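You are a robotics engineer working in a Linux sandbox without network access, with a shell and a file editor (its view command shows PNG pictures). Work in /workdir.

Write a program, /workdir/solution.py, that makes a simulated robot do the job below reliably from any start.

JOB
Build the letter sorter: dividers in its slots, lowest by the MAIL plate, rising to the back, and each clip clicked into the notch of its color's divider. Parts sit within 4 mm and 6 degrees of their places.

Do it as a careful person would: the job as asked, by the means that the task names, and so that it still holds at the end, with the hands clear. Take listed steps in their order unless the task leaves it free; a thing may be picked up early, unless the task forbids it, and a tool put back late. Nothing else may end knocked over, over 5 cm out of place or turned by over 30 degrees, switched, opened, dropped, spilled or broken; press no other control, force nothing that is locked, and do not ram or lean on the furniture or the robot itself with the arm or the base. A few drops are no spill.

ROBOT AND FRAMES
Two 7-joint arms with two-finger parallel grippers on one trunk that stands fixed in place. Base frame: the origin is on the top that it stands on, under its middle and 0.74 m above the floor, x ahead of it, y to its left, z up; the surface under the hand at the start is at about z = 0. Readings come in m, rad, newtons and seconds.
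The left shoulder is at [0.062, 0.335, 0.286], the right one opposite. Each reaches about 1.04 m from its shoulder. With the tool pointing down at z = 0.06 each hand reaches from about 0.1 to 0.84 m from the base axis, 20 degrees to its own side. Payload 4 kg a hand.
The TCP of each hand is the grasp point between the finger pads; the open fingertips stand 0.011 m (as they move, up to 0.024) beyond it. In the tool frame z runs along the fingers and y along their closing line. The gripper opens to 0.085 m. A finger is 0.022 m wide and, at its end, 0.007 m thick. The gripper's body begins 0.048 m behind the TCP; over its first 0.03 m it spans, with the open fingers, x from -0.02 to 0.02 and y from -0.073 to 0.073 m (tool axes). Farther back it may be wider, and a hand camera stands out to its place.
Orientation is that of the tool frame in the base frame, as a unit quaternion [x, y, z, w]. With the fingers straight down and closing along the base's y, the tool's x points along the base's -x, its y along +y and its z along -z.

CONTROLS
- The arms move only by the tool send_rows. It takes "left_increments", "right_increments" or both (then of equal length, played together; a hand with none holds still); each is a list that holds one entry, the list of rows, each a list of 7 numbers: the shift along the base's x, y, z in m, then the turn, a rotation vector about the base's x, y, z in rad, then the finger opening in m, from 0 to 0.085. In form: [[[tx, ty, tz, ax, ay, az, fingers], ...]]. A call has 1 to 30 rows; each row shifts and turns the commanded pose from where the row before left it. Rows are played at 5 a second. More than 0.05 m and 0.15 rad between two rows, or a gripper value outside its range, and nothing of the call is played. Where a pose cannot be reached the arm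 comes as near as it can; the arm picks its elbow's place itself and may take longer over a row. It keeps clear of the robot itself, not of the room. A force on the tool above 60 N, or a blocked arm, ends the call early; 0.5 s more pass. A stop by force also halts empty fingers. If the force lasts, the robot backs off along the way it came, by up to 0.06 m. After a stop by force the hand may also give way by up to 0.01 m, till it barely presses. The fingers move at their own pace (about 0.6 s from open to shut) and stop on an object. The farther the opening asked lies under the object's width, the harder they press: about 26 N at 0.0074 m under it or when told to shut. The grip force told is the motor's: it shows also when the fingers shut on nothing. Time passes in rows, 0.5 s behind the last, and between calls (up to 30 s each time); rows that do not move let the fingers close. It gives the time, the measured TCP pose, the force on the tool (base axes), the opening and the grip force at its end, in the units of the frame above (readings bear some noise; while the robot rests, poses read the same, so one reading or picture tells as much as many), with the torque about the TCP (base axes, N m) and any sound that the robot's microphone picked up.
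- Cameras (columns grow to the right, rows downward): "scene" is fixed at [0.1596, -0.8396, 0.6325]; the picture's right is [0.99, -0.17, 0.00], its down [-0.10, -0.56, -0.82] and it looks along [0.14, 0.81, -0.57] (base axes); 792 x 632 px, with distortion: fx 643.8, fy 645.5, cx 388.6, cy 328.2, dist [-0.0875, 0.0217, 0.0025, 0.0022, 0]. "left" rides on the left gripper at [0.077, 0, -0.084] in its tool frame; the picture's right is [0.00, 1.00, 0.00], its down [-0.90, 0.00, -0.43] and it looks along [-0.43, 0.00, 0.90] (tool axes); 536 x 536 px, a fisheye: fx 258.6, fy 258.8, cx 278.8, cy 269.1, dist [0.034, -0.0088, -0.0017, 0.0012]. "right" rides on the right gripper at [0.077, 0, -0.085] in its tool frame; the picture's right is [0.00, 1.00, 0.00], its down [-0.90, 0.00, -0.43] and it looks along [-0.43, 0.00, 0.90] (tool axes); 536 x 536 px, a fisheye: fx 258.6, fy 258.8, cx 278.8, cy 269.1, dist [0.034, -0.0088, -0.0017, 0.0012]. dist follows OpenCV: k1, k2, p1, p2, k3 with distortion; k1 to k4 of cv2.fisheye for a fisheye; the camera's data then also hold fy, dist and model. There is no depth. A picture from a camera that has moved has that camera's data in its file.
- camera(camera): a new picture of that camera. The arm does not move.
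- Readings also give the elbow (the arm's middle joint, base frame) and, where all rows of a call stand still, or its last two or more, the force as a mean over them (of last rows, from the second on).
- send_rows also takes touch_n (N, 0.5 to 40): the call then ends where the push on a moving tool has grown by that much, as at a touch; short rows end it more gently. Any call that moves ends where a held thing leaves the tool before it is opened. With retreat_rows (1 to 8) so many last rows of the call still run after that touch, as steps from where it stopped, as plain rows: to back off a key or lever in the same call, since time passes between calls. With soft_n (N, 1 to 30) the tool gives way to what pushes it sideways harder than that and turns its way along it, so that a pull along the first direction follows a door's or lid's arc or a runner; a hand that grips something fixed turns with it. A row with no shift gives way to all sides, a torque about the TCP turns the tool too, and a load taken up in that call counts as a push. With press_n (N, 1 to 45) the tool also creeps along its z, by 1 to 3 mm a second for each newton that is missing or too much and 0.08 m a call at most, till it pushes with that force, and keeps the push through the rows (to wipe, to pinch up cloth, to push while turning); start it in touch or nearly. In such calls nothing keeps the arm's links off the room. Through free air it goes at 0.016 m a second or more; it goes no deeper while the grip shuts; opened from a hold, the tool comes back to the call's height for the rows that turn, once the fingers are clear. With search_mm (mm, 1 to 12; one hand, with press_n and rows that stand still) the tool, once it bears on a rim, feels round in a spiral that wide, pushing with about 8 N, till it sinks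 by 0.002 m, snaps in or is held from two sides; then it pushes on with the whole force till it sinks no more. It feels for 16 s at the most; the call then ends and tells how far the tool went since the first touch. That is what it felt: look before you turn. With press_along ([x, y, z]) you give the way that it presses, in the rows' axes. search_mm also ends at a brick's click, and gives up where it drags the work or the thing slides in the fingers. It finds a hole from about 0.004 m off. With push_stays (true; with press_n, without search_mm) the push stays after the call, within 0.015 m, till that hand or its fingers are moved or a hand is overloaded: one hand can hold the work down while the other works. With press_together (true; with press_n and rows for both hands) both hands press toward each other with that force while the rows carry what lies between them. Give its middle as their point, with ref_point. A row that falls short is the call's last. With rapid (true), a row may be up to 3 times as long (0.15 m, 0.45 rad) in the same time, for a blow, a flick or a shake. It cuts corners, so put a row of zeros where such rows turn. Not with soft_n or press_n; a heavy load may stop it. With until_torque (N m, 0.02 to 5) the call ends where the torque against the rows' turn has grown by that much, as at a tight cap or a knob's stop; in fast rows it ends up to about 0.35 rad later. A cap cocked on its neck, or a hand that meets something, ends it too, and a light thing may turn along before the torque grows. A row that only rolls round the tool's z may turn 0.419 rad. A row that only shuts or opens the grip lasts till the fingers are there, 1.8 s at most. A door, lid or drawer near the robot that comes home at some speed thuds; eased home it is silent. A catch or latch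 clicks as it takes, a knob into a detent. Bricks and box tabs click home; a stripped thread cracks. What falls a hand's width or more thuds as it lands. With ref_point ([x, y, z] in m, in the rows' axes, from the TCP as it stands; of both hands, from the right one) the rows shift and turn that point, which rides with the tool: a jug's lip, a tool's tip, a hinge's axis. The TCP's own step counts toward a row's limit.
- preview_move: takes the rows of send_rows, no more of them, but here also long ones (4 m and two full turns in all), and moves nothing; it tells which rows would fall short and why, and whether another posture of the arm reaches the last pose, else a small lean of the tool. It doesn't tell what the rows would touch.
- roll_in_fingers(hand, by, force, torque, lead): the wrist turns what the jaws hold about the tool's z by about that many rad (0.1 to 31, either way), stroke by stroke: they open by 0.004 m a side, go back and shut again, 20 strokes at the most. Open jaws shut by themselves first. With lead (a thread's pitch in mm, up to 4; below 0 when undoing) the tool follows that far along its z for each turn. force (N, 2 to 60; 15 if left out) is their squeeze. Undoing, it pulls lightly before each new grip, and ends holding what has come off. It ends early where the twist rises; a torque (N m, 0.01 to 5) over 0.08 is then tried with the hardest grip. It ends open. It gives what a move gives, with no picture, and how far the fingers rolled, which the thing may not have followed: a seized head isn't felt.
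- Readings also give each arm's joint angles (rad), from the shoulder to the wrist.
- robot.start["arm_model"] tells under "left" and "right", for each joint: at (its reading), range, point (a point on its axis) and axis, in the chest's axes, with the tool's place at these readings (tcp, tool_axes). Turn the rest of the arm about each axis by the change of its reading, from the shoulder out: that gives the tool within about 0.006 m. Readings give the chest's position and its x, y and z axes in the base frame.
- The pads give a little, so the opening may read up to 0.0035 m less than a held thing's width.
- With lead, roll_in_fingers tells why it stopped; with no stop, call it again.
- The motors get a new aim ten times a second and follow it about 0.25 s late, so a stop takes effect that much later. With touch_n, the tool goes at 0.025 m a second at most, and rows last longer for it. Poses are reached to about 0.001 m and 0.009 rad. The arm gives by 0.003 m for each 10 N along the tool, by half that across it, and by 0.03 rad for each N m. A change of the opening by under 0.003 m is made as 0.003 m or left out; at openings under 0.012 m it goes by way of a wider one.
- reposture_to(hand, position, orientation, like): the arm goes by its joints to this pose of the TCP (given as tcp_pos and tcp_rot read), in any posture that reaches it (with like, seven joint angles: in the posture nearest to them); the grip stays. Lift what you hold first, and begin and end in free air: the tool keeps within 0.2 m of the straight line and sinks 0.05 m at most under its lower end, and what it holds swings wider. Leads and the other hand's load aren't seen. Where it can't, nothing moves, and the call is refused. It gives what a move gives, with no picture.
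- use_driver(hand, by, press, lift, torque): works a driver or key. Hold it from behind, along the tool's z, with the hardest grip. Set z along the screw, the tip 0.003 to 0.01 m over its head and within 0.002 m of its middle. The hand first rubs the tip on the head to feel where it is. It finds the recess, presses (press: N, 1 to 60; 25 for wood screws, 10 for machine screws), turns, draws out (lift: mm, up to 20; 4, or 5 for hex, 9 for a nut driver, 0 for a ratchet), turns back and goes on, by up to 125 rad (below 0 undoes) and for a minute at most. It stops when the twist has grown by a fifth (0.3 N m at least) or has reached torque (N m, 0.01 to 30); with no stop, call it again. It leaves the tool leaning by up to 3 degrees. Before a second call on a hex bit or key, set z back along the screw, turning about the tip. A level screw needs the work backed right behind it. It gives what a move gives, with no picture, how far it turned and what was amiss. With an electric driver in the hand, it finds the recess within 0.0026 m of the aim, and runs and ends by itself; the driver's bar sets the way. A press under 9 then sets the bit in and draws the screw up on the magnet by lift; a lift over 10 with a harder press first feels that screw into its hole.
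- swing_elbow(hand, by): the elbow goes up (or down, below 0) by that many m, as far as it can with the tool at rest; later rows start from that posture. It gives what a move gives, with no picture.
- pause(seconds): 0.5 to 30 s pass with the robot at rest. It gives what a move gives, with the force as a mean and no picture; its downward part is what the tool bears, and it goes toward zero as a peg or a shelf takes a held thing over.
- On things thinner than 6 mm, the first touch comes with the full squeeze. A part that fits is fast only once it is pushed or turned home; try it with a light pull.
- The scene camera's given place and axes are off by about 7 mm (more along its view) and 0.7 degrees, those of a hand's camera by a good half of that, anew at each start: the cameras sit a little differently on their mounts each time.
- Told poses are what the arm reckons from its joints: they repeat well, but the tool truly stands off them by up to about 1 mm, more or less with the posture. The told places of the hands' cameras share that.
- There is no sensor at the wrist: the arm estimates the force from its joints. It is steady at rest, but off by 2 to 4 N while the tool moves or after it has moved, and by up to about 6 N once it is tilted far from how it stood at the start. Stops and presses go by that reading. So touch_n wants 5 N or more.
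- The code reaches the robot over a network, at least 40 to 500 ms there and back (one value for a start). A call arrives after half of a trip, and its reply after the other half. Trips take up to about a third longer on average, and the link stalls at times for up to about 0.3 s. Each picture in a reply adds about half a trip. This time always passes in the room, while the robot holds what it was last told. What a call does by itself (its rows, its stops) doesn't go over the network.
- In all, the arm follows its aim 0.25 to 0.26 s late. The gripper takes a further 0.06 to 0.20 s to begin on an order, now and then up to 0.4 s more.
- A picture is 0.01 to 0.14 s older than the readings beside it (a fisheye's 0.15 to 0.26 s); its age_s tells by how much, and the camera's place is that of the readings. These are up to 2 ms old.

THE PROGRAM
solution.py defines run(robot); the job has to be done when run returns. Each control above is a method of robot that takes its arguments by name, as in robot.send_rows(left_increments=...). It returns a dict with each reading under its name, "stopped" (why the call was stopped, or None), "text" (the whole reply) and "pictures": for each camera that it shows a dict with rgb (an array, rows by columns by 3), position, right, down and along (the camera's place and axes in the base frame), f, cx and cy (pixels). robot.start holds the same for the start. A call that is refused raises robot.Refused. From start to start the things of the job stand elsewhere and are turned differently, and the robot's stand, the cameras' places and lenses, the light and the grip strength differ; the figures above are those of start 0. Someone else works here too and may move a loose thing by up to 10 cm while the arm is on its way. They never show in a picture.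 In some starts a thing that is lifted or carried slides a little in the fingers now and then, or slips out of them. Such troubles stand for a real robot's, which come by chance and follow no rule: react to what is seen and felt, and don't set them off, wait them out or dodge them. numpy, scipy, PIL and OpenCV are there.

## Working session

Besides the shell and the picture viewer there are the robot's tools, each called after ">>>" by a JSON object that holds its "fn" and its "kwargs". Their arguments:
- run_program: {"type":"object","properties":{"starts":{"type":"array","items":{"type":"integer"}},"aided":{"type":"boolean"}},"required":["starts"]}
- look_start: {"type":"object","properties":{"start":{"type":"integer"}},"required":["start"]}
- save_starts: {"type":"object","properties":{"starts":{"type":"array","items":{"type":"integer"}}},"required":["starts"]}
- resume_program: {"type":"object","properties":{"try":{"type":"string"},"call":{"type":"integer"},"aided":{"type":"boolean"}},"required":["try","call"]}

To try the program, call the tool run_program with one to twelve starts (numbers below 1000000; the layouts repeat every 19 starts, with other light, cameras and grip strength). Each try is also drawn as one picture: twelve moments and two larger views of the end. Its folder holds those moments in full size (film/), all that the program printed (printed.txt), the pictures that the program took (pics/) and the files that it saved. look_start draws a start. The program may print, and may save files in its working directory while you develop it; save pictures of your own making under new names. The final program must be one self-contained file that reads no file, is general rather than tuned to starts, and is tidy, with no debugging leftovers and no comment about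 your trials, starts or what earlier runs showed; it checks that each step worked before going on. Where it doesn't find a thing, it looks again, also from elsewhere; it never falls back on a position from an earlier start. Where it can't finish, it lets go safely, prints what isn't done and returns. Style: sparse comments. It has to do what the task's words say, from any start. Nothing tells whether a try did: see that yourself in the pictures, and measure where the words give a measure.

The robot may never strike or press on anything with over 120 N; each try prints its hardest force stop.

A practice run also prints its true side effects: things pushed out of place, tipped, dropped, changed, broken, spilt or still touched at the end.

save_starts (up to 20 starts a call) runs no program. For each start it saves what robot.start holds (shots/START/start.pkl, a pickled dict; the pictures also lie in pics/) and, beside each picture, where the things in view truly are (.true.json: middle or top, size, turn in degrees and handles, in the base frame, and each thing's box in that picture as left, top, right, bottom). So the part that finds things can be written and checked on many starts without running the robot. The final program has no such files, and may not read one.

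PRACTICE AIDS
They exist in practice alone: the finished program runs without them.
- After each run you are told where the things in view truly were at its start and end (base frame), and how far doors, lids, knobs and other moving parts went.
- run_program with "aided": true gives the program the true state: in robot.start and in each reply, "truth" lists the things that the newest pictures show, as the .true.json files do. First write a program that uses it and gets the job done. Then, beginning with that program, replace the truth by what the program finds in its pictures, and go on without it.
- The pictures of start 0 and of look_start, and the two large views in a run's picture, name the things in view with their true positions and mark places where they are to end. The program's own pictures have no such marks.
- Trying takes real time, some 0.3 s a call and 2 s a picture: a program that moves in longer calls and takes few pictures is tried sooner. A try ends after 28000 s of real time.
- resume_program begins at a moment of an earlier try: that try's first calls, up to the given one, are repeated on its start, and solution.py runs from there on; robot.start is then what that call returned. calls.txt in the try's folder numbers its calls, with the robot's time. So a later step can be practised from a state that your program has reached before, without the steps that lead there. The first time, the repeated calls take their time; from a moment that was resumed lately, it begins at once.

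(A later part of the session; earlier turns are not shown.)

```bash
cd /workdir && wc -l src/*.py && cat src/6_grasps.py
```

```text
  209 src/1_core.py
  121 src/2_view.py
  244 src/3_parts.py
  312 src/4_find.py
  362 src/5_hand.py
  189 src/6_grasps.py
  405 src/7_job.py
 1842 total


# ---------------------------------------------------------------- choosing grasps

Grasp = namedtuple("Grasp", "pose span cost by_ear", defaults=[False])
Plan = namedtuple("Plan", "cost hand grasp opening hover goal")


def pinches(tip, up, toward, tilt, span, cost):
    """Both grasps with the fingertips' middle at `tip` and the hand leaning from `up` toward another axis."""
    back, closing = np.cos(np.radians(tilt)) * up + np.sin(np.radians(tilt)) * toward, np.cross(up, toward)
    return [Grasp(frame(np.column_stack([np.cross(back, y), y, -back]), tip + fingertip(span) * back), span, cost)
            for y in (closing, -closing)]


def corner_drop(tilt):
    """How far a tilted finger's lower corner hangs below the middle of its tip."""
    return FINGER_WIDTH / 2 * abs(np.sin(np.radians(tilt)))


def camera_clears(grasp, up, limit):
    """Whether the side of the hand that bears the camera dips by less than `limit`, a sine."""
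    return grasp.pose[:3, 0] @ up > -limit


def clip_extent(axis):
    return CLIP_SIZE @ np.abs(axis)


def deep_as_may_be(up, tilt, clearance):
    """The fingertips' offset from a clip's middle that keeps them clear of what it rests on."""
    return up * max(corner_drop(tilt) + clearance - clip_extent(up) / 2, -0.004)


def next_up(up):
    """Which of a clip's axes is to point up after the next quarter turn."""
    return Y if up[2] < 0 else Z


def onward_grasps(up):
    """A standing clip is taken from the top; any other with the hand leaning, to be tipped by a quarter turn."""
    if up[2] > 0:
        return [grasp for tilt in (0, -10, 10, -20, 20)
                for grasp in pinches(-0.001 * Z, Z, X, tilt, CLIP_SIZE[1], abs(tilt) / 25)]
    then = next_up(up)
    grasps = [grasp for tilt in (38, 45, 52)
              for grasp in pinches(deep_as_may_be(up, tilt, 0.002) + deep_as_may_be(then, 90 - tilt, 0.0035),
                                   up, then, tilt, clip_extent(np.cross(up, then)), 0)]
    return [grasp for grasp in grasps if camera_clears(grasp, up, 0.75) and camera_clears(grasp, then, 0.75)]


def shifting_grasps(up):
    """Ways to take a clip without turning it; in a tight spot it is taken less deep and off its middle."""
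    places = [(tilt, 0, 0) for tilt in (0, -15, 15, -30, 30, -45, 45, -55, 55)]
    places += [(tilt, np.copysign(0.006, tilt), 0.004 * (clip_extent(up) > 0.02)) for tilt in (-8, 8, -16, 16, -26, 26)]
    return [grasp for toward in (np.roll(up, 1), np.roll(up, 2)) for tilt, aside, higher in places
            for grasp in pinches(deep_as_may_be(up, tilt, 0.003) + aside * toward + higher * up, up, toward, tilt,
                                 clip_extent(np.cross(up, toward)), abs(tilt) / 100 + 60 * abs(aside))
            if camera_clears(grasp, up, 0.6)]


def ear_grasps(up, side, tilt):
    """A lying divider is pinched between a wall of its notch and its end, askew so as to pass the rounded corner.

    The finger in the notch goes as deep as the notch's floor and the board's underside allow."""
    across, toward = turn(Y, 10 * side)[:3, [0, 2]].T
    lean, depth, floor = np.radians(tilt), DIVIDER_THICKNESS - 0.0003, 0.0005 - NOTCH_DEPTH
    half = FINGER_WIDTH / 2 * np.cos(lean)
    outward = floor + (depth / np.tan(lean) - half if tilt > 0 else half - depth * np.tan(lean))
    span = 0.0661
    tip = side * (NOTCH_LENGTH * X + span * across) / 2 + outward * toward
    tip += (corner_drop(tilt) + DIVIDER_THICKNESS / 2 - depth) * up
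    return [grasp._replace(by_ear=True) for grasp in pinches(tip, up, toward, tilt, span, 1 + 0.4 * (tilt != 45))
            if camera_clears(grasp, up, 0.45)]


PUSHES = pinches(CLIP_SIZE[2] / 2 * Z, Z, X, 0, 0.0, 0)
FACE_GRASPS = [grasp for along in (0, -0.034, 0.034, -0.05, 0.05, -0.066, 0.066)
               for tilt in (0, -12, 12, -24, 24, -36, 36) for depth, extra in ((0.029, 0), (0.021, 0.2))
               for grasp in pinches(along * X - depth * Z, Z, X, tilt, DIVIDER_THICKNESS,
                                    14 * abs(along) + abs(tilt) / 60 + extra)]
EAR_GRASPS = [grasp for key in itertools.product((Y, -Y), (-1, 1), (-25, 0, 45, 55)) for grasp in ear_grasps(*key)]


class Planner:
    """Weighs the ways to take a part and bring it somewhere, as if the parts in `without` were gone."""

    def __init__(self, cell, part, without=()):
        self.cell, self.part, self.ignored = cell, part, [part, *without]

    def crowding(self, tools, span, spare, but):
        """A cost for how near the gripper comes to other things as it closes, and on its ways to and from each pose."""
        balls = gripper_balls(span + spare)
        centers, back = ball_centers(tools, balls), -STANDOFF * tools[:, None, :3, 2]
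        cost = 25 * np.clip(0.035 - bottom(tools, HULL[HULL[:, 2] < -0.08]), 0, None)
        shut, ignored, clutter = gripper_balls(span), [*self.ignored, *but], np.inf
        parts = (self.cell.part_gaps(ball_centers(tools, shut), ignored) - shut[:, 3]).min(1)
        for offset in (*np.outer((0, 0.01, 0.02, 0.035, 0.05, 0.07, 0.09, 0.11), Z), back / 2, back, back + 0.03 * Z):
            parts = np.minimum(parts, (self.cell.part_gaps(centers + offset, ignored) - balls[:, 3]).min(1))
            clutter = np.minimum(clutter, (self.cell.clutter.gaps(centers + offset) - balls[:, 3]).min(1))
        cost += 120 * np.clip(0.008 - parts, 0, None) + 100 * np.clip(0.018 - clutter, 0, None)
        return np.where((parts > 0.0005) & (clutter > -0.008) & (bottom(tools, balls) > 0.0005), cost, np.inf)

    def costs(self, poses, grasps, spare, but=(), starts=None):
        """The cost and the posture above for each hand, pose of the part and grasp, opened by `spare`.

        With `starts`, a posture for each hand and grasp, the way from there counts too."""
        tools = np.array(poses)[:, None] @ np.array([grasp.pose for grasp in grasps])
        spans = np.array([grasp.span for grasp in grasps])
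        crowding = np.zeros(tools.shape[:2])
        for span in set(spans):
            chosen = tools[:, spans == span].reshape(-1, 4, 4)
            crowding[:, spans == span] = self.crowding(chosen, span, spare, but).reshape(len(poses), -1)
        free = np.isfinite(crowding)
        cost, hovers = np.full((2, *free.shape), np.inf), np.zeros((2, *free.shape, 7))
        lift = SAFE_HEIGHT - carry(poses[0], self.part.middle + self.part.size * CORNERS)[:, 2].min()
        for k, hand in enumerate(self.cell.hands):
            if free.any() and not hand.held:
                near = None if starts is None else starts[k, np.nonzero(free)[1]]
                hovers[k, free], cost[k, free] = hand.postures(tools[free], hand.other.body(parked=True), lift, near)
        return cost + crowding, hovers

    def whim(self, *shape):
        """Random costs that grow with the setbacks, so that what has failed is not tried the same way forever."""
        return 0.7 * np.clip(self.cell.setbacks - 1, 0, 4) * self.cell.random.random(shape)

    def plans(self, grasps, goals, onward=0.0, but=(), spares=(SPARE, LET_GO)):
        """The plans, cheapest first; `onward` is what it costs to go on from each goal."""
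        for spare in spares:
            take, hovers = self.costs([self.part.pose], grasps, spare)
            usable = np.flatnonzero(np.isfinite(take[:, 0]).any(0))
            if len(usable):
                break
        onward = onward + self.whim(len(goals))
        worthy = np.flatnonzero(np.isfinite(onward))
        if not len(usable) or not len(worthy):
            return []
        total = self.costs(goals[worthy], [grasps[k] for k in usable], min(spare, LET_GO), but, hovers[:, 0, usable])[0]
        total += take[:, :, usable] + onward[worthy, None] + self.whim(2, 1, len(usable)) + (SPARE - spare) * 100
        plans = [Plan(total[h, :, column].min() + grasps[k].cost, hand, grasps[k], grasps[k].span + spare,
                      hovers[h, 0, k], goals[worthy[total[h, :, column].argmin()]])
                 for h, hand in enumerate(self.cell.hands) for column, k in enumerate(usable)]
        return sorted((plan for plan in plans if np.isfinite(plan.cost)), key=lambda plan: plan.cost)

    def plans_to_desk(self, grasps, up, following, count, extra=0.0, spares=(SPARE, LET_GO)):
        """Plans that lay the part on a free spot, with that axis up, where one of the following grasps fits."""
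        part = self.part
        rest = frame(np.array([np.roll(up, 1), np.cross(up, np.roll(up, 1)), up]), part.size @ np.abs(up) / 2 * Z)
        spots = self.cell.clutter.spots(part, [other for other in self.cell.parts() if other is not part], count)
        goals = np.array([shift(*spot, 0) @ turn(Z, yaw) @ rest @ shift(-part.middle)
                          for spot in spots for yaw in range(0, 360, 30)])
        if not spots:
            return []
        onward = (self.costs(goals, following, spares[0])[0] + [grasp.cost for grasp in following]).min((0, 2))
        return self.plans(grasps, goals, onward + extra, spares=spares)

    def shifting_plans(self, count, extra=0.0):
        up = self.part.up
        return self.plans_to_desk(shifting_grasps(up), up, onward_grasps(up), count, extra)

    def plans_for_seat(self, carrier, reluctance):
        """The next moves toward the part's seat; `reluctance` is the cost of one that only shifts it."""
        plans = (self.clip_plans if isinstance(self.part, Clip) else self.divider_plans)(carrier, reluctance)
        return sorted(plans, key=lambda plan: plan.cost)

    def clip_plans(self, divider, reluctance):
        """A standing clip goes to its divider and any other is tipped, unless it had better be shifted first."""
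        up = self.part.up
        for count in (5, 16):
            if up[2] > 0:
                plans = self.plans(onward_grasps(up), self.part.seats(divider), but=self.cell.base.carried)
            else:
                plans = self.plans_to_desk(onward_grasps(up), next_up(up), onward_grasps(next_up(up)), count)
            if not plans or plans[0].cost > reluctance:
                plans += self.shifting_plans(count, reluctance)
            if plans:
                break
        return plans

    def divider_plans(self, base, reluctance):
        """A standing divider is taken by its faces; a fallen one by an ear, if need be to lay it handier first."""
        seats, up = self.part.seats(base), np.copysign(1, self.part.pose[2, 1]) * Y
        plans = self.plans(FACE_GRASPS, seats)
        if not plans or self.part.pose[2, 2] < 0.95:
            plans += self.plans(EAR_GRASPS, seats, spares=[LET_GO])
        if min((plan.cost for plan in plans), default=np.inf) > 2 + reluctance:
            tipping = [grasp for grasp in EAR_GRASPS if grasp.pose[2, 2] < -0.3]
            plans += self.plans_to_desk(EAR_GRASPS, up, tipping, 8, reluctance, spares=[LET_GO])
        return plans
```

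```bash
cd /workdir && cat src/5_hand.py && cat dev/t51.py
```

```text
# ---------------------------------------------------------------- moving a hand

def ball_centers(poses, balls):
    return balls[:, :3] @ np.swapaxes(poses[..., :3, :3], -1, -2) + poses[..., None, :3, 3]


def bottom(poses, balls):
    """The height of the lowest point of the balls, for each tool pose."""
    return (ball_centers(poses, balls)[..., 2] - balls[:, 3]).min(-1)


class Hand:
    def __init__(self, name, cell):
        start = cell.robot.start
        self.name, self.cell, self.robot = name, cell, cell.robot
        self.arm = Arm(start["arm_model"][name], np.array(start["chest position"]))
        self.opening = OPEN
        self.held, self.hold, self.origin, self.grasp = None, None, None, None
        self.correction, self.snapped = np.eye(4), False
        self.mounts = [inverse(self.pose) @ camera_pose(start["pictures"][name])]
        homes = np.array([shift(PARKING[name]) @ turn(Z, spin) @ DOWN for spin in range(0, 360, 45)])
        q, good = self.arm.solve(homes, self.arm.seeds(homes)[:, 2])
        self.home = q[np.where(good, self.arm.strain(q) + 0.1 * np.abs(q[:, 6]), np.inf).argmin()]

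    def reading(self, key):
        return self.cell.reply[f"{self.name}_{key}"]

    @property
    def other(self):
        return next(hand for hand in self.cell.hands if hand is not self)

    @property
    def q(self):
        return np.array(self.reading("joint angles"))

    @property
    def width(self):
        return self.reading("gripper_width")

    @property
    def pose(self):
        return frame(Rotation.from_quat(self.reading("tcp_rot")).as_matrix(), self.reading("tcp_pos"))

    @property
    def mount(self):
        return squared(np.mean(self.mounts, 0))

    def nudge(self, motion):
        """Correct the camera's place, by a motion about the spot at which it was calibrated."""
        pivot = inverse(self.mount) @ shift(0, 0, FOCUS)
        self.correction = pivot @ motion @ inverse(pivot) @ self.correction

    def load(self):
        return self.held.balls(self.hold) if self.held else np.zeros((0, 4))

    def arm_balls(self, q=None):
        links = self.arm.link_centers(self.arm.forward(self.q if q is None else q)[0])[0]
        return np.vstack([self.arm.pedestal, np.c_[links, self.arm.radii]])

    def body(self, parked=False):
        """Balls that the other arm keeps away from."""
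        q, pose = (self.home, self.arm.forward(self.home)[2][0]) if parked else (self.q, self.pose)
        return np.vstack([self.arm_balls(q), placed(pose, np.vstack([HULL, self.load()]) + (0, 0, 0, 0.02))])

    def room(self, q, tool, other):
        """The least spare room in each posture, beyond the margins kept from the robot itself and the wall."""
        if len(q) > 500:
            return np.concatenate([self.room(q[k:k + 500], tool, other) for k in range(0, len(q), 500)])
        points, _, poses = self.arm.forward(q)
        links, radii = self.arm.link_centers(points), self.arm.radii
        fixed = np.vstack([TRUNK, other])
        own = np.vstack([fixed, self.arm.pedestal])
        tips = ball_centers(poses, tool)
        shaft = ball_centers(poses, np.array([(0, 0, -back, 0) for back in (0.04, 0.1, 0.16)]))
        upper_arm = np.linalg.norm(tips[:, :, None] - links[:, None, 4:12], axis=-1) - tool[:, 3, None]
        return np.min([ball_gaps(tips, tool[:, 3], own) - 0.01, upper_arm.min((1, 2)) - 0.075,
                       ball_gaps(shaft, np.zeros(3), self.other.arm.pedestal) - 0.075,
                       ball_gaps(links[:, 4:-9], radii[4:-9], fixed) - 0.022,
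                       ball_gaps(links[:, -9:], radii[-9:], own) - 0.024,
                       (links[:, 8:-5, 2] - radii[8:-5]).min(1) - 0.14,
                       (SIDE_ROOM - links[..., 1] - radii).min(1), (SIDE_ROOM - tips[..., 1] - tool[:, 3]).min(1)], 0)

    def postures(self, poses, other, lift=0.0, near=None):
        """For each pose the best posture above it and its cost, with the way from `near` or the parking place."""
        seeds = self.arm.seeds(poses)
        count = seeds.shape[1]
        targets = np.repeat(poses, count, 0)
        rises = np.maximum(SAFE_HEIGHT - bottom(targets, HULL), lift)
        q, good = self.arm.solve(targets, seeds.reshape(-1, 7))
        cost, alive = np.where(good, 0.0, np.inf), np.flatnonzero(good)
        for share in (0, 0.25, 0.5, 0.75, 1):
            if not len(alive):
                break
            raised = targets[alive]
            raised[:, 2, 3] += share * rises[alive]
            moved, good = self.arm.solve(raised, q[alive], 6)
            strain = self.arm.strain(moved)
            good &= (np.abs(moved - q[alive]).max(1) < 0.7) & np.isfinite(strain) & (self.room(moved, HULL, other) > 0)
            cost[alive[~good]] += np.inf if share <= 0.5 else 2.5 - 2 * share
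            alive = alive[good]
            q[alive], cost[alive] = moved[good], np.maximum(cost[alive], strain[good])
        alive = np.flatnonzero(np.isfinite(cost))
        if len(alive):
            starts = np.broadcast_to(self.home if near is None else near, (len(poses), 7))[alive // count]
            line = np.linspace(starts, q[alive], 7)[1:]
            blocked = self.room(line.reshape(-1, 7), HULL, other).reshape(len(line), -1).min(0) < 0
            cost[alive] += blocked if near is None else 2 * blocked + 0.12 * np.abs(q[alive] - starts).max(1)
        best = cost.reshape(-1, count).argmin(1) + count * np.arange(len(poses))
        return q[best], cost[best]

    def passable(self, a, b, tool, other):
        """Whether the straight joint move keeps off the robot and, but near its ends, above all on the desk."""
        q = np.linspace(a, b, 4 + int(np.abs(b - a).max() / 0.06))
        poses = self.arm.forward(q)[2]
        path = poses[:, :3, 3]
        if np.linalg.norm(path - np.linspace(path[0], path[-1], len(q)), axis=1).max() > 0.17:
            return False
        if path[:, 2].min() < min(path[0, 2], path[-1, 2]) - 0.04:
            return False
        room = self.room(q, tool, other)
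        if (room < min(0, room[0], room[-1]) - 0.002).any():
            return False
        low = bottom(poses, tool)
        needed = [low[end] - 0.004 + 0.3 * np.linalg.norm(path[:, :2] - path[end, :2], axis=1) for end in (0, -1)]
        gaps = (self.cell.gaps(ball_centers(poses, tool)) - tool[:, 3]).min(1)
        return bool((low >= np.minimum(SAFE_HEIGHT - 0.006, np.min(needed, 0))).all()
                    and (gaps >= min(0.008, gaps[0], gaps[-1]) - 0.002).all())

    def waypoints(self, goal, tool, other):
        """The present posture, the goal, and postures in free air that may lie on a way between them."""
        line = np.linspace(self.q, goal, 5)
        poses = self.arm.forward(line)[2]
        targets = [frame(pose[:3, :3], place)
                   for pose, (x, y, z) in zip(poses, np.linspace(poses[0, :3, 3], poses[-1, :3, 3], len(line)))
                   for place in ((x, y, z + 0.06), (x, y, max(z, 0.33)), (x + 0.08, 0.85 * y, max(z, 0.3)),
                                 (0.38, 0.7 * y, 0.28), (0.4, 0.5 * (y + self.arm.points[0, 1]), 0.38))]
        vias, good = self.arm.solve(np.array(targets), np.repeat(line, len(targets) // len(line), 0))
        good &= np.isfinite(self.arm.strain(vias)) & (self.room(vias, tool, other) > 0)
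        return np.vstack([self.q, goal, self.home, vias[good]])

    def travel(self, goal):
        """Go to a posture by the shortest chain of joint moves that touch nothing; False where there is none."""
        tool, other = np.vstack([HULL, self.load()]), self.other.body()
        nodes = self.waypoints(goal, tool, other)
        lengths = np.abs(nodes[:, None] - nodes).max(2) + 0.3
        passable = functools.cache(lambda a, b: self.passable(nodes[a], nodes[b], tool, other))
        here, refusals = 0, 0
        while here != 1:
            onward, legs = dijkstra(lengths.T, indices=1, return_predecessors=True)[1], []
            if onward[here] < 0 or refusals > 12:
                return False
            node = here
            while node != 1:
                legs.append((node, onward[node]))
                node = onward[node]
            blocked = next((leg for leg in legs if not passable(*leg)), None)
            if not blocked and self.reposture(nodes[onward[here]]):
                here = onward[here]
            else:
                lengths[blocked or legs[0]] = np.inf
                refusals += not blocked
        return True

    def park(self):
        return np.abs(self.q - self.home).max() < 0.3 or self.travel(self.home)

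    def reposture(self, q):
        pose = self.arm.forward(q)[2][0]
        try:
            self.cell.reply = self.robot.reposture_to(
                hand=self.name, position=pose[:3, 3].tolist(), like=q.tolist(),
                orientation=Rotation.from_matrix(pose[:3, :3]).as_quat().tolist())
        except self.robot.Refused:
            return False
        self.check_grip()
        if self.cell.reply["stopped"]:
            raise Trouble(f"the {self.name} arm was stopped: {self.cell.reply['stopped']}")
        return True

    def rows(self, move, spin=(0, 0, 0), step=0.015):
        count = int(np.ceil(max(np.linalg.norm(move) / step, np.linalg.norm(spin) / 0.1, 1)))
        return [[*(np.r_[move, spin] / count).tolist(), float(self.opening)]] * count

    def rows_to(self, pose, step=0.015):
        now = self.pose
        return self.rows(pose[:3, 3] - now[:3, 3], rotation_between(now, pose), step)

    def send(self, rows, **options):
        """Play rows; returns why they were stopped, if they were."""
        for first in range(0, len(rows), 30):
            self.cell.reply = self.robot.send_rows(**{f"{self.name}_increments": [rows[first:first + 30]]}, **options)
            self.snapped |= "snap" in self.cell.reply["text"]
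            self.check_grip()
            if self.cell.reply["stopped"]:
                return self.cell.reply["stopped"]
        return None

    def rows_along(self, poses):
        return [[*np.r_[b[:3, 3] - a[:3, 3], rotation_between(a, b)].tolist(), float(self.opening)]
                for a, b in zip(poses, poses[1:])]

    def can_follow(self, poses):
        preview = self.robot.preview_move(**{f"{self.name}_increments": [self.rows_along([self.pose, *poses])]})
        return "fall short" not in preview["text"]

    def approach(self, pose):
        """Move to a pose where nothing should be in the way, ready to stop at a touch."""
        for _ in range(2):
            if not self.send(self.rows_to(pose), touch_n=8) or distance(self.pose, pose) < 0.002:
                return
        raise Trouble(f"the {self.name} hand met something on its way")

    def settle(self, pose, point=(0, 0, 0)):
        """Take up what is left of the way to a pose, as judged at a point of the tool's frame."""
        for _ in range(3):
            miss = carry(self.pose, point) - carry(pose, point)
            if np.linalg.norm(miss) < 0.0005 and np.linalg.norm(rotation_between(self.pose, pose)) < 0.005:
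                return
            self.send(self.rows_to(pose))

    def feel_down(self, depth):
        """Sink straight down till something is touched; returns how far the hand went."""
        height = self.pose[2, 3]
        self.send(self.rows(-depth * Z, step=0.003), touch_n=6)
        return height - self.pose[2, 3]

    def ground_fingertips(self, pose, span):
        """Set the open fingertips on what a thin part lies on, so that they close along it."""
        above = shift(0, 0, 0.007) @ pose @ shift(0, 0, fingertip(span) - fingertip(self.width))
        self.approach(above)
        self.settle(above)
        self.feel_down(0.0115)

    def search(self, force):
        """Feel around on a rim for the way down; returns how far the hand sank."""
        height = self.pose[2, 3]
        self.send(self.rows((0, 0, 0)) * 2, press_n=force, press_along=[0, 0, -1], search_mm=4)
        return height - self.pose[2, 3]

    def press(self, forces):
        """Push straight down, harder each time, till a snap is heard."""
        for force in forces:
            if not self.snapped:
                self.send(self.rows((0, 0, 0)) * 8, press_n=force, press_along=[0, 0, -1])

    def low_way(self, goal, posture, above):
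        """Tool poses on the straight way to `above` over the goal, each as low as the things beneath it allow.

        The tool turns as it would in a joint move to the posture."""
        start = self.pose
        steps = np.arange(2 + int(max(distance(start, goal) / 0.012, np.linalg.norm(posture - self.q) / 0.06)))
        poses = self.arm.forward(np.linspace(self.q, posture, len(steps)))[2]
        poses[:, :3, 3] = np.linspace(start[:3, 3], goal[:3, 3], len(steps))
        balls, margin = np.vstack([gripper_balls(self.width), self.load()]), 0.012 + 0.1 * self.held.size.max()
        poses[:, 2, 3] += CARRY_HEIGHT - bottom(poses, balls)
        centers, heights = ball_centers(poses, balls), poses[:, 2, 3].copy()
        for rise in np.arange(0, SAFE_HEIGHT, 0.005):
            blocked = (self.cell.gaps(centers + rise * Z, 0.01) - balls[:, 3]).min(1) < margin
            heights[blocked] = poses[blocked, 2, 3] + rise + 0.005
        heights[[0, -1]] = np.maximum(heights[[0, -1]], (start[2, 3], goal[2, 3] + above))
        poses[:, 2, 3] = (heights - 0.015 * np.clip(np.abs(steps[:, None] - steps) - 1, 0, None)).max(1)
        return poses

    def has_room_along(self, poses, posture):
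        q, good = self.arm.solve(poses, np.linspace(self.q, posture, len(poses)))
        room = self.room(np.vstack([self.q, q]), HULL, self.other.body())
        return good.all() and np.isfinite(self.arm.strain(q)).all() and room.min() > min(0, room[0]) - 0.005

    def ferry(self, goals, above):
        """Carry the held part over the handiest goal: low and straight if the arm can, else high over everything."""
        if not self.other.park():
            raise Trouble(f"the {self.other.name} arm is in the way")
        lift = SAFE_HEIGHT - bottom(goals[0], self.load())
        q, cost = self.postures(np.array(goals), self.other.body(), lift, near=self.q)
        choices = [k for k in np.argsort(cost) if np.isfinite(cost[k])]
        for k in choices:
            way = self.low_way(goals[k], q[k], above)
            if self.has_room_along(way, q[k]) and self.can_follow([*way[::1 + len(way) // 28], goals[k]]):
                if self.send(self.rows_to(way[0])) or self.send(self.rows_along(way)):
                    raise Trouble(f"the {self.name} hand met something on its way")
                return
        self.rise()
        if not any(self.travel(q[k]) for k in choices):
            raise Trouble(f"the {self.name} hand finds no way to its goal")

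    def lift(self, height):
        self.send(self.rows(height * Z))

    def rise(self):
        """Go straight up till the hand and its load are above all on the desk, as far as the arm reaches."""
        needed = SAFE_HEIGHT - bottom(self.pose, np.vstack([HULL, self.load()]))
        q, reached = self.q[None], 0
        for height in np.linspace(0, needed, 9)[1:] if needed > 0.002 else ():
            q, good = self.arm.solve((shift(0, 0, height) @ self.pose)[None], q, 8)
            if not good[0] or q[0, 3] < 0.3:
                break
            reached = height
        if reached:
            self.lift(reached)

    def set_opening(self, opening):
        if opening != self.opening:
            self.opening = opening
            self.send(self.rows((0, 0, 0)) * 2)

    def grip(self, part, grasp):
        self.set_opening(max(grasp.span - SQUEEZE, 0.0))
        if not -0.0025 < self.width - grasp.span < 0.0012:
            self.set_opening(grasp.span + SPARE)
            raise Trouble(f"the fingers did not close on the {part.name}")
        hold = inverse(self.pose) @ part.pose
        hold = twist(np.r_[0, 0, 0, np.cross((hold @ grasp.pose)[:3, 1], Y)]) @ hold
        self.hold = shift(-(hold @ grasp.pose)[1, 3] * Y) @ hold
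        self.held, self.origin, self.grasp = part, self.pose, grasp

    def play(self, slide):
        """How far the held part may have slid and swung."""
        return leeway(3, (15, 2, 4)) if self.grasp.by_ear else leeway((slide, 0, slide), (0, 10, 0))

    def check_grip(self):
        if self.held and self.width < self.grasp.span - 0.003:
            part, self.held = self.held, None
            raise Trouble(f"the {part.name} slipped out of the fingers")

    def release(self):
        self.held.put(self.pose @ self.hold)
        self.held = None
        self.set_opening(max(self.grasp.span + LET_GO, 0.013))

    def picture(self):
        self.cell.reply = self.robot.pause(seconds=0.5)
        self.check_grip()
        picture = self.robot.camera(camera=self.name)["pictures"][self.name]
        self.mounts.append(inverse(self.pose) @ camera_pose(picture))
        view = View(picture, self)
        if self.held:
            self.held.put(view.tool @ self.hold)
        return view

    def aim(self, eye, points, spins=range(0, 360, 30)):
        """Bring the camera to `eye` so that it shows the points; False if it can't be done."""
        self.set_opening(OPEN)
        eye, mount, tool = np.asarray(eye, float), self.mount, gripper_balls(OPEN)
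        sight = unit(np.mean(points, 0) - eye)
        lean = np.degrees(np.arccos(-sight[2]))
        poses, costs = [], []
        for spin, share in itertools.product(spins, (0, 0.3, 0.6, 0.9)):
            pose = turn(unit(np.cross(-Z, sight)), share * lean) @ turn(Z, spin) @ DOWN
            pose[:3, 3] = eye - pose[:3, :3] @ mount[:3, 3]
            local = carry(inverse(pose), points)
            rays = unit(carry(inverse(mount), local))
            hidden = np.maximum(np.clip((0.7 - rays[:, 2]) / 0.2, 0, 1), behind_balls(mount[:3, 3], local, tool))
            if hidden.mean() < 0.4 and bottom(pose, HULL) > SAFE_HEIGHT - 0.03:
                poses.append(pose)
                costs.append(5 * hidden.mean() + share * lean / 200)
        if not poses:
            return False
        q, cost = self.postures(np.array(poses), self.other.body(), near=self.q)
        cost += costs
        return any(np.isfinite(cost[k]) and self.travel(q[k]) for k in np.argsort(cost)[:3])
exec(open('t50.py').read().split("if __name__=='__main__':\n    L,c,V=state('028_start2'")[0])
def terms(self,q,tool,other):
        points, _, poses = self.arm.forward(q)
        links, radii = self.arm.link_centers(points), self.arm.radii
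        fixed = np.vstack([TRUNK, other])
        own = np.vstack([fixed, self.arm.pedestal])
        tips = ball_centers(poses, tool)
        shaft = ball_centers(poses, np.array([(0, 0, -back, 0) for back in (0.04, 0.1, 0.16)]))
        upper_arm = np.linalg.norm(tips[:, :, None] - links[:, None, 4:12], axis=-1) - tool[:, 3, None]
        return np.array([ball_gaps(tips, tool[:, 3], own) - 0.01, upper_arm.min((1, 2)) - 0.075,
                       ball_gaps(shaft, np.zeros(3), self.other.arm.pedestal) - 0.075,
                       ball_gaps(links[:, 4:-9], radii[4:-9], fixed) - 0.022,
                       ball_gaps(links[:, -9:], radii[-9:], own) - 0.024,
                       (links[:, 8:-5, 2] - radii[8:-5]).min(1) - 0.14,
                       (SIDE_ROOM - links[..., 1] - radii).min(1), (SIDE_ROOM - tips[..., 1] - tool[:, 3]).min(1)]).T
keys=[(a,t,d,s) for a in (0, -0.034, 0.034, -0.05, 0.05, -0.066, 0.066) for t in (0, -12, 12, -24, 24, -36, 36) for d in (29,21) for s in (0,1)]
for run,n in (('028_start2',16),('028_start7',16),('028_start11',16)):
    L,c,V=state(run,n); c.clutter=Clutter(V,c.parts())
    r=c.dividers['red']; r.put(r.seat(c.base)); c.base.carried=[r]
    d=c.dividers['yellow']; P=Planner(c,d)
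    take,hov=P.costs([d.pose],FACE_GRASPS,SPARE); goal,_=P.costs(d.seats(c.base),FACE_GRASPS,LET_GO,(),hov[:,0])
    tools=d.pose@np.array([g.pose for g in FACE_GRASPS]); cr=P.crowding(tools,0.004,SPARE,())
    print(run,'free',np.isfinite(cr).sum(),'take',np.isfinite(take).sum((1,2)),'goal',np.isfinite(goal.min(1)).sum(1), brief(c,P.plans_for_seat(c.base,2.2),5))
    if run=='028_start2':
      for k in np.flatnonzero(np.isfinite(take[:,0]).any(0)): print(keys[k],'cr %.2f'%cr[k],take[:,0,k],goal[:,:,k].ravel())
      h=c.hands[1]
      for k in range(len(keys)):
        if keys[k][2]==21 and keys[k][0]>=0 and keys[k][1] in (0,12,24):
            s=h.arm.seeds(tools[k][None])[0]; q,good=h.arm.solve(np.repeat(tools[k][None],5,0),s); T=terms(h,q,HULL,h.other.body(True)); b=np.where(good,T.min(1),-9).argmax()
            print(keys[k],good.sum(),np.round(T[b]*1000),'strain %.2f'%h.arm.strain(q)[b], q[b])
```

```bash
cd /workdir && cat src/7_job.py
```

```text
# ---------------------------------------------------------------- the job

SURVEY_EYES = {"right": ((0.45, -0.42), (0.25, -0.42), (0.3, -0.25), (0.45, -0.14), (0.19, -0.1)),
               "left": ((0.45, 0.42), (0.27, 0.38), (0.45, 0.16), (0.2, 0.1))}
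SURVEY_DETOURS = ((0, 0), (0.02, 0.04), (-0.02, -0.04), (0.04, -0.03), (-0.03, 0.03))
CALIBRATION_EYES = (((0, -0.08), 90), ((-0.07, 0), 0), ((0.02, 0.11), 270), ((0.07, 0), 180))
SIDE_EYES = ((0.04, 0.2, 0.19), (0.1, 0.21, 0.2), (0.05, 0.26, 0.22), (0.14, 0.26, 0.24))
BASE_EYES = ((-0.08, 0.02, 0), (0.08, 0.02, 0), (0, 0.06, 0), (0, -0.02, 0))
SIDESTEPS = (0, 0, 0.001, -0.001, 0.002, -0.002)
ROUNDS, PATIENCE = 30, 10


class Cell:
    """The robot, what it knows of the desk, and the steps of the job."""

    def __init__(self, robot):
        self.robot, self.reply = robot, robot.start
        self.hands = [Hand("right", self), Hand("left", self)]
        self.base, self.front, self.clutter = Base(shift(0, 0, 0)), None, None
        self.heights, self.dividers, self.clips, self.clicked = {}, {}, {}, set()
        self.setbacks, self.random = 0, np.random.default_rng(0)

    def parts(self):
        return [part for part in (self.base, *self.dividers.values(), *self.clips.values()) if part]

    def part_gaps(self, points, but=()):
        return box_gaps([part.box() for part in self.parts() if part not in but], points)

    def gaps(self, points, doubt=0.0):
        """How far points are from all that no hand holds; clutter counts as nearer by `doubt`."""
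        gaps = self.part_gaps(points, [part for hand in self.hands if hand.held for part in hand.held.family()])
        return np.minimum(gaps, self.clutter.gaps(points) - doubt) if self.clutter else gaps

    def undone(self):
        """What the last survey and the steps since have left to do."""
        seated = [divider.color for divider in self.base.carried]
        return ([f"the {color} divider is not in its slot" for color in COLORS if color not in seated]
                + [f"the {color} clip is not clicked on" for color in COLORS if color not in self.clicked])

    # ------------------------------------------------------------ looking

    def overview(self, hand, eyes, detour):
        views = []
        for x, y in np.add(eyes, SURVEY_DETOURS[detour % len(SURVEY_DETOURS)]):
            patch = [(across, y + along, 0.03) for across in (0.16, 0.28, 0.4) for along in (-0.2, -0.07, 0.07, 0.2)]
            if hand.aim((x, y, 0.35), patch):
                views.append(hand.picture())
        hand.park()
        return views

    def survey(self, detour):
        """Look over the desk, check what is built and find the parts that are still loose."""
        base, views = self.base, []
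        self.hands[1].park()
        for hand, side in zip(self.hands, (-1, 1)):
            over_sorter = [base.pose[:2, 3] + (-0.01, 0.07 * side)] if self.heights else []
            views += self.overview(hand, [*SURVEY_EYES[hand.name], *over_sorter], detour)
        if len(views) < 2:
            raise Trouble("the hands cannot look over the desk")
        if self.front is None:
            self.calibrate(views)
        find_sorter(views, base, self.front)
        if self.heights:
            nearest = sorted(views, key=lambda view: np.linalg.norm((view.eye - base.pose[:3, 3])[:2]))
            self.check_dividers(nearest)
            self.check_clips(nearest)
        else:
            self.dividers = {divider.color: divider for divider in identify_dividers(views, [base])}
            self.heights = {color: divider.height for color, divider in self.dividers.items()}
        for color, height in self.heights.items():
            self.dividers[color] = self.dividers.get(color) or find_divider(views, color, height, self.parts())
        for color in COLORS:
            self.clips[color] = self.clips.get(color) or find_clip(views, color, self.parts())
        self.clutter = Clutter(views, self.parts())

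    def shows_seated(self, views, part, carrier, known):
        """Whether the views, nearest first, show a part in its seat; less is asked of one that was felt to go there."""
        seat, scene = part.seat(carrier), self.base.family()
        part.put(seat)
        share = fit(views[:2], [part], scene, {part: leeway(0.3, 0.2) if known else leeway(2, 2)}, 6)[0]
        if known or share <= LIKELY:
            return known and share > TRACE
        misses = [seat @ shift(along, 0, part.PERCH) for along in (-0.02, -0.012, -0.005, 0.005, 0.012, 0.02)]
        fit_best_of(views[:6], part, [part.pose, *misses], scene, leeway(2, 2))
        return part.is_home(carrier)

    def check_dividers(self, views):
        base = self.base
        fit(views[:6], base.family(), base.family(), {view: leeway(1, 0.15) for view in views[:6]}, 4)
        known = {divider.color: divider for divider in base.carried}
        for color in sorted(self.heights, key=lambda color: color not in known):
            divider = known.get(color) or Divider(color, self.heights[color], base.pose)
            seated = self.shows_seated(views, divider, base, color in known)
            if color in known and not seated:
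                # Something may merely hide it.
                seated = not find_divider(views, color, divider.height, base.family())
            base.carried = [other for other in base.carried if other is not divider] + ([divider] if seated else [])
        self.dividers = {divider.color: divider for divider in base.carried}

    def check_clips(self, views):
        self.clips = {}
        for divider in self.base.carried:
            clip = divider.carried[0] if divider.carried else Clip(divider.color, divider.pose)
            divider.carried = [clip] if self.shows_seated(views, clip, divider, clip.color in self.clicked) else []
            self.clips.update({clip.color: clip for clip in divider.carried})
        self.clicked &= set(self.clips)

    def calibrate(self, survey_views):
        """Find how each camera really sits on its hand, and which side of the base bears the MAIL plate."""
        base, votes = self.base, 0
        find_sorter(survey_views, base, -X, 0.1)
        slots = carry(base.pose, [(x, y, BASE_SIZE[2]) for x in (-0.06, 0, 0.06) for y in SLOT_PLACES])
        for hand in self.hands:
            views = [hand.picture() for eye, spin in CALIBRATION_EYES
                     if hand.aim(carry(base.pose, (*eye, 0.245)), slots, heading(base.pose) + spin + np.r_[-30, 0, 30])]
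            hand.park()
            hand.correction = np.eye(4)
            free = {base: leeway((10, 10, 0.2), (0, 0, 5)), hand: leeway(5, 0.5)}
            base.put(level(base.pose, 0))
            fit(views, [base], [], free, 16)
            share = fit(views, [base], [], free | {view: leeway(0.3, 0.05) for view in views}, 4, ["slot"])[0]
            if len(views) < 2 or share < 0.7:
                raise Trouble("the base could not be measured")
            votes += sum(plate_vote(view, base.pose) - plate_vote(view, base.pose @ turn(Z, 180)) for view in views)
        if abs(votes) < 0.2:
            raise Trouble("the MAIL plate is not to be seen")
        self.front = -np.sign(votes) * base.pose[:3, 1]

    def locate(self, hand, part):
        """Refine a loose part's pose from the hand's view."""
        view = hand.picture()
        if fit_best_of([view], part, [part.pose], self.parts(), part.play(), (4, 14)) < FOUND:
            raise Trouble(f"the {part.name} is not where it was")
        return view

    def locate_sorter(self, views):
        """Match the sorter to the working hand's view, which comes first; other views may give a little."""
        free = {self.base: leeway((8, 8, 0.7), (0, 0, 3))} | {view: leeway(1, 0.15) for view in views[1:]}
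        members = [self.base, *self.base.carried]
        for divider in self.base.carried:
            divider.put(divider.seat(self.base))
        fit(views, members, self.parts(), free, 12)
        free.update({divider: leeway((0.5, 0.5, 0.1), (0.5, 0, 0.3)) for divider in self.base.carried})
        shares = fit(views, members, self.parts(), free, 5)
        if np.mean(shares) < FOUND and shares[0] < SURE:
            raise Trouble("the sorter is not where it was")

    def locate_held(self, hand, views, slide):
        """Find how the part sits in the fingers, where it may have slid or swung.

        Where it lies flat between the pads, what it seems to do across them is an error of the camera."""
        part, tool, correction = hand.held, views[0].tool, hand.correction
        free = {part: hand.play(slide)} | ({} if hand.grasp.by_ear else {hand: leeway(0, (0.4, 0, 0.4))})
        grip, results = shift(0, 0, 0.012), []
        for down, swing in ((0, 0), (slide, 0), (0, 10), (0, -10), (slide, 22), (slide, -22), (2 * slide, 0), (0, 40),
                            (0, -40)):
            part.put(tool @ grip @ shift(0, 0, down / 1000) @ turn(Y, swing) @ inverse(grip) @ hand.hold)
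            hand.correction = correction
            results.append((fit(views, [part], self.parts(), free, 14)[0], inverse(tool) @ part.pose, hand.correction))
            if results[-1][0] > SURE:
                break
        share, *found = max(results, key=lambda result: result[0])
        hand.hold, hand.correction = found if share > FOUND else (hand.hold, correction)
        part.put(tool @ hand.hold)
        if share <= FOUND:
            raise Trouble(f"the {part.name} is not to be seen in the fingers")

    def measure_up(self, hand, views, slide):
        self.locate_sorter(views)
        self.locate_held(hand, views, slide)
        self.locate_sorter(views)

    def watch(self, hand, part):
        """Bring the free hand to where it sees a held part and the slot below it, if there is such a place."""
        base = self.base.pose
        mirror = np.sign([base[1, 0] * hand.arm.points[0, 1], base[0, 1], 1])
        points = np.vstack([part.corners(), carry(base, [(x, 0, BASE_SIZE[2]) for x in (-0.07, 0.07)])])
        return any(hand.aim(carry(base, mirror * eye), points) for eye in SIDE_EYES)

    # ------------------------------------------------------------ handling

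    def reach_for(self, part, plans):
        """Bring a hand above the part by the first plan that works out."""
        for plan in plans[:20]:
            plan.hand.set_opening(plan.opening)
            if plan.hand.other.park() and plan.hand.travel(plan.hover):
                self.locate(plan.hand, part)
                if plan.hand.can_follow(
                        [part.pose @ plan.grasp.pose @ shift(0, 0, -back) for back in (STANDOFF, 0)]):
                    return plan
        raise Trouble(f"no hand can reach the {part.name}")

    def pick(self, part, plans):
        plan = self.reach_for(part, plans)
        hand, grasp = plan.hand, plan.grasp
        before = grasp.pose @ shift(0, 0, -STANDOFF)
        hand.approach(part.pose @ before)
        view = self.locate(hand, part)
        if isinstance(part, Clip) and closed_side([view], part, self.parts()) < -0.1:
            raise Trouble(f"the {part.name} is the other way round")
        hand.settle(part.pose @ before)
        if grasp.by_ear:
            hand.ground_fingertips(part.pose @ grasp.pose, grasp.span)
        else:
            hand.approach(part.pose @ grasp.pose)
            hand.settle(part.pose @ grasp.pose)
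        hand.grip(part, grasp)
        if grasp.by_ear:
            hand.lift(2 * CARRY_HEIGHT)
            self.locate_held(hand, [hand.picture()], 0)
        return plan

    def set_down(self, hand, goal):
        """Put the held part on the desk, or back where it came from, with the tool at the goal."""
        hand.ferry([goal], 0.035)
        hand.approach(shift(0, 0, 0.035) @ goal)
        hand.settle(shift(0, 0, 0.035) @ goal)
        hand.feel_down(0.045)
        hand.release()
        hand.rise()

    def lay_down(self, plan):
        part = plan.hand.held
        self.set_down(plan.hand, plan.goal @ inverse(plan.hand.hold))
        pile = part.pose[2, 3] - plan.goal[2, 3]
        part.put(shift(0, 0, pile if pile > 0.005 else 0) @ plan.goal)

    def fetch(self, part, carrier):
        """Take a part so that it can go to its seat, after laying it handier where that is needed."""
        for moves in range(6):
            plan = self.pick(part, Planner(self, part).plans_for_seat(carrier, 2.2 * (1 + moves)))
            if plan.goal[2, 3] > BASE_SIZE[2]:
                return plan.hand
            self.lay_down(plan)
        raise Trouble(f"the {part.name} does not come upright")

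    def over_seat(self, hand, carrier, aside, height):
        """The tool pose that puts the held part over its seat."""
        hand.held.put(hand.pose @ hand.hold)
        return shift(aside * self.base.pose[:3, 1] + height * Z) @ hand.held.seat(carrier) @ inverse(hand.hold)

    def insert(self, hand, divider):
        """Seat the held divider; it is measured from beside its slot, unless a taller one stands there."""
        beside = 0.022 * all(other.height < divider.height for other in self.base.carried)
        goals = shift(beside * self.base.pose[:3, 1]) @ divider.seats(self.base) @ inverse(hand.hold)
        hand.ferry(goals, TONGUE_HEIGHT + 0.02)
        if hand.grasp.by_ear:
            self.locate_held(hand, [hand.picture()], 0)
        hand.approach(self.over_seat(hand, self.base, beside, TONGUE_HEIGHT + 0.02))
        watchers = [hand, hand.other] if self.watch(hand.other, divider) else [hand]
        for aside in SIDESTEPS:
            views = [watcher.picture() for watcher in watchers]
            self.measure_up(hand, views, 10)
            hand.approach(self.over_seat(hand, self.base, aside, TONGUE_HEIGHT + 0.006))
            hand.settle(self.over_seat(hand, self.base, aside, TONGUE_HEIGHT + 0.0025),
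                        carry(hand.hold, (0, 0, -divider.height)))
            sunk = hand.feel_down(TONGUE_HEIGHT + 0.008)
            if sunk < TONGUE_HEIGHT - 0.001 and not hand.grasp.by_ear:
                sunk += hand.search(8)
            if sunk > TONGUE_HEIGHT - 0.001 and self.is_in_slot(hand, views):
                break
            hand.lift(sunk + 0.006)
            hand.approach(self.over_seat(hand, self.base, beside, TONGUE_HEIGHT + 0.02))
        else:
            raise Trouble(f"the {divider.name} does not go into its slot")
        hand.release()
        hand.other.park()
        hand.rise()
        divider.put(divider.seat(self.base))
        self.base.carried.append(divider)

    def is_in_slot(self, hand, last_views):
        views, divider = [view.hand.picture() for view in last_views], hand.held
        for view, last in zip(views, last_views):
            view.offset = last.offset
        share = fit(views, [divider], self.parts(), {divider: hand.play(5)}, 14)[0]
        tongue = carry(inverse(self.base.pose) @ divider.pose, [(x, 0, -divider.height) for x in (-0.06, 0.06)])
        return share > FOUND and tongue[:, 2].max() < BASE_SIZE[2] - TONGUE_HEIGHT + 0.005

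    def free_clip(self, clip):
        """Lift out a divider next to a clip that has fallen between them, till the other hand has taken the clip."""
        base, options = self.base, []
        for divider in sorted(base.carried, key=lambda other: abs((inverse(other.pose) @ clip.pose)[1, 3]))[:2]:
            rescues = Planner(self, clip, divider.family()).shifting_plans(5)
            for lift in Planner(self, divider, divider.carried).plans(FACE_GRASPS, divider.pose[None]):
                rescue = min((plan.cost for plan in rescues if plan.hand is not lift.hand), default=20)
                options.append((lift.cost + 3 * rescue + (lift.hand.name == "right"), divider, lift))
        if not options:
            raise Trouble(f"no hand can reach the {clip.name}")
        options.sort(key=lambda option: option[0])
        divider = options[0][1]
        holder = self.pick(divider, [lift for _, other, lift in options if other is divider]).hand
        base.carried.remove(divider)
        holder.rise()
        holder.park()
        divider.put(holder.pose @ holder.hold)
        views = self.overview(holder.other, carry(base.pose, BASE_EYES)[:, :2], self.setbacks)
        self.clips[clip.color] = None
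        self.clips[clip.color] = views and find_clip(views, clip.color, self.parts())
        clip = self.seen("clip", clip.color)
        self.lay_down(self.pick(clip, Planner(self, clip).shifting_plans(16)))
        self.insert(holder, divider)
        return clip

    def click_on(self, hand, clip, divider):
        sleeve = NOTCH_DEPTH + CHANNEL_DEPTH
        hand.ferry(clip.seats(divider) @ inverse(hand.hold), sleeve + 0.01)
        hand.snapped = False
        for aside in SIDESTEPS:
            hand.approach(self.over_seat(hand, divider, 0, sleeve + 0.01))
            self.measure_up(hand, [hand.picture()], 4)
            hand.settle(self.over_seat(hand, divider, aside, sleeve + 0.002))
            if hand.feel_down(sleeve + 0.003) > CHANNEL_DEPTH:
                break
            hand.lift(0.008)
        else:
            raise Trouble(f"the {clip.name} does not go onto its divider")
        hand.press((17, 23))
        if not hand.snapped:
            hand.search(23)
        hand.press([30])
        hand.release()
        hand.rise()
        if not hand.snapped:
            raise Trouble(f"the {clip.name} did not click")
        clip.put(clip.seat(divider))
        divider.carried = [clip]
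        self.clicked.add(clip.color)

    def push_home(self, clip, divider):
        """Push with shut fingers on a clip that sits in its notch but was not heard to click."""
        plan = self.reach_for(clip, Planner(self, clip).plans(PUSHES, clip.pose[None], spares=[0.0]))
        hand, goal = plan.hand, level(clip.pose, clip.seat(divider)[2, 3] + 0.01) @ plan.grasp.pose
        hand.approach(goal)
        hand.settle(goal)
        hand.snapped = False
        proud = 0.01 - hand.feel_down(0.018)
        if proud > -0.005:
            hand.press((18, 27, 36))
        hand.rise()
        if hand.snapped or -0.005 < proud < 0.0008:
            self.clicked.add(clip.color)
        else:
            divider.carried = []

    def back_off(self):
        """Put down what is held and bring both hands clear."""
        for hand in sorted(self.hands, key=lambda hand: hand.held is not None):
            try:
                hand.rise()
                if hand.held:
                    self.set_down(hand, hand.origin)
                hand.park()
            except (Trouble, self.robot.Refused, ValueError) as trouble:
                print(f"While backing off: {trouble}.")

    def seen(self, kind, color):
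        part = (self.dividers if kind == "divider" else self.clips)[color]
        if not part:
            raise Trouble(f"the {color} {kind} is not to be seen")
        return part

    def seat_divider(self, divider):
        self.insert(self.fetch(divider, self.base), divider)

    def mount_clip(self, clip, divider):
        if clip in divider.carried:
            self.push_home(clip, divider)
        if clip.color in self.clicked:
            return
        on_base = np.abs(carry(inverse(self.base.pose), clip.pose[:3, 3]) / BASE_SIZE)[:2].max() < 0.5
        if on_base and not Planner(self, clip).plans_for_seat(divider, 0):
            clip = self.free_clip(clip)
        self.click_on(self.fetch(clip, divider), clip, divider)

    def work(self):
        """Do what the last survey leaves to do; the clips wait till a survey shows all dividers in place."""
        loose = [color for color in self.heights if self.dividers[color] not in self.base.carried]
        for color in loose:
            self.seat_divider(self.seen("divider", color))
            self.setbacks = 0
        for color in () if loose else self.heights:
            if color not in self.clicked:
                self.mount_clip(self.seen("clip", color), self.dividers[color])
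                self.setbacks = 0


def run(robot):
    cell = Cell(robot)
    for detour in range(ROUNDS):
        try:
            cell.survey(detour)
            if not cell.undone():
                print("The letter sorter is built.")
                return
            cell.work()
        except (Trouble, robot.Refused, ValueError) as trouble:
            print(f"Looking again: {trouble}.")
            cell.setbacks += 1
        cell.back_off()
        if cell.setbacks > PATIENCE:
            break
    print("Not done: " + ("; ".join(cell.undone()) or "the last check") + ".")
```

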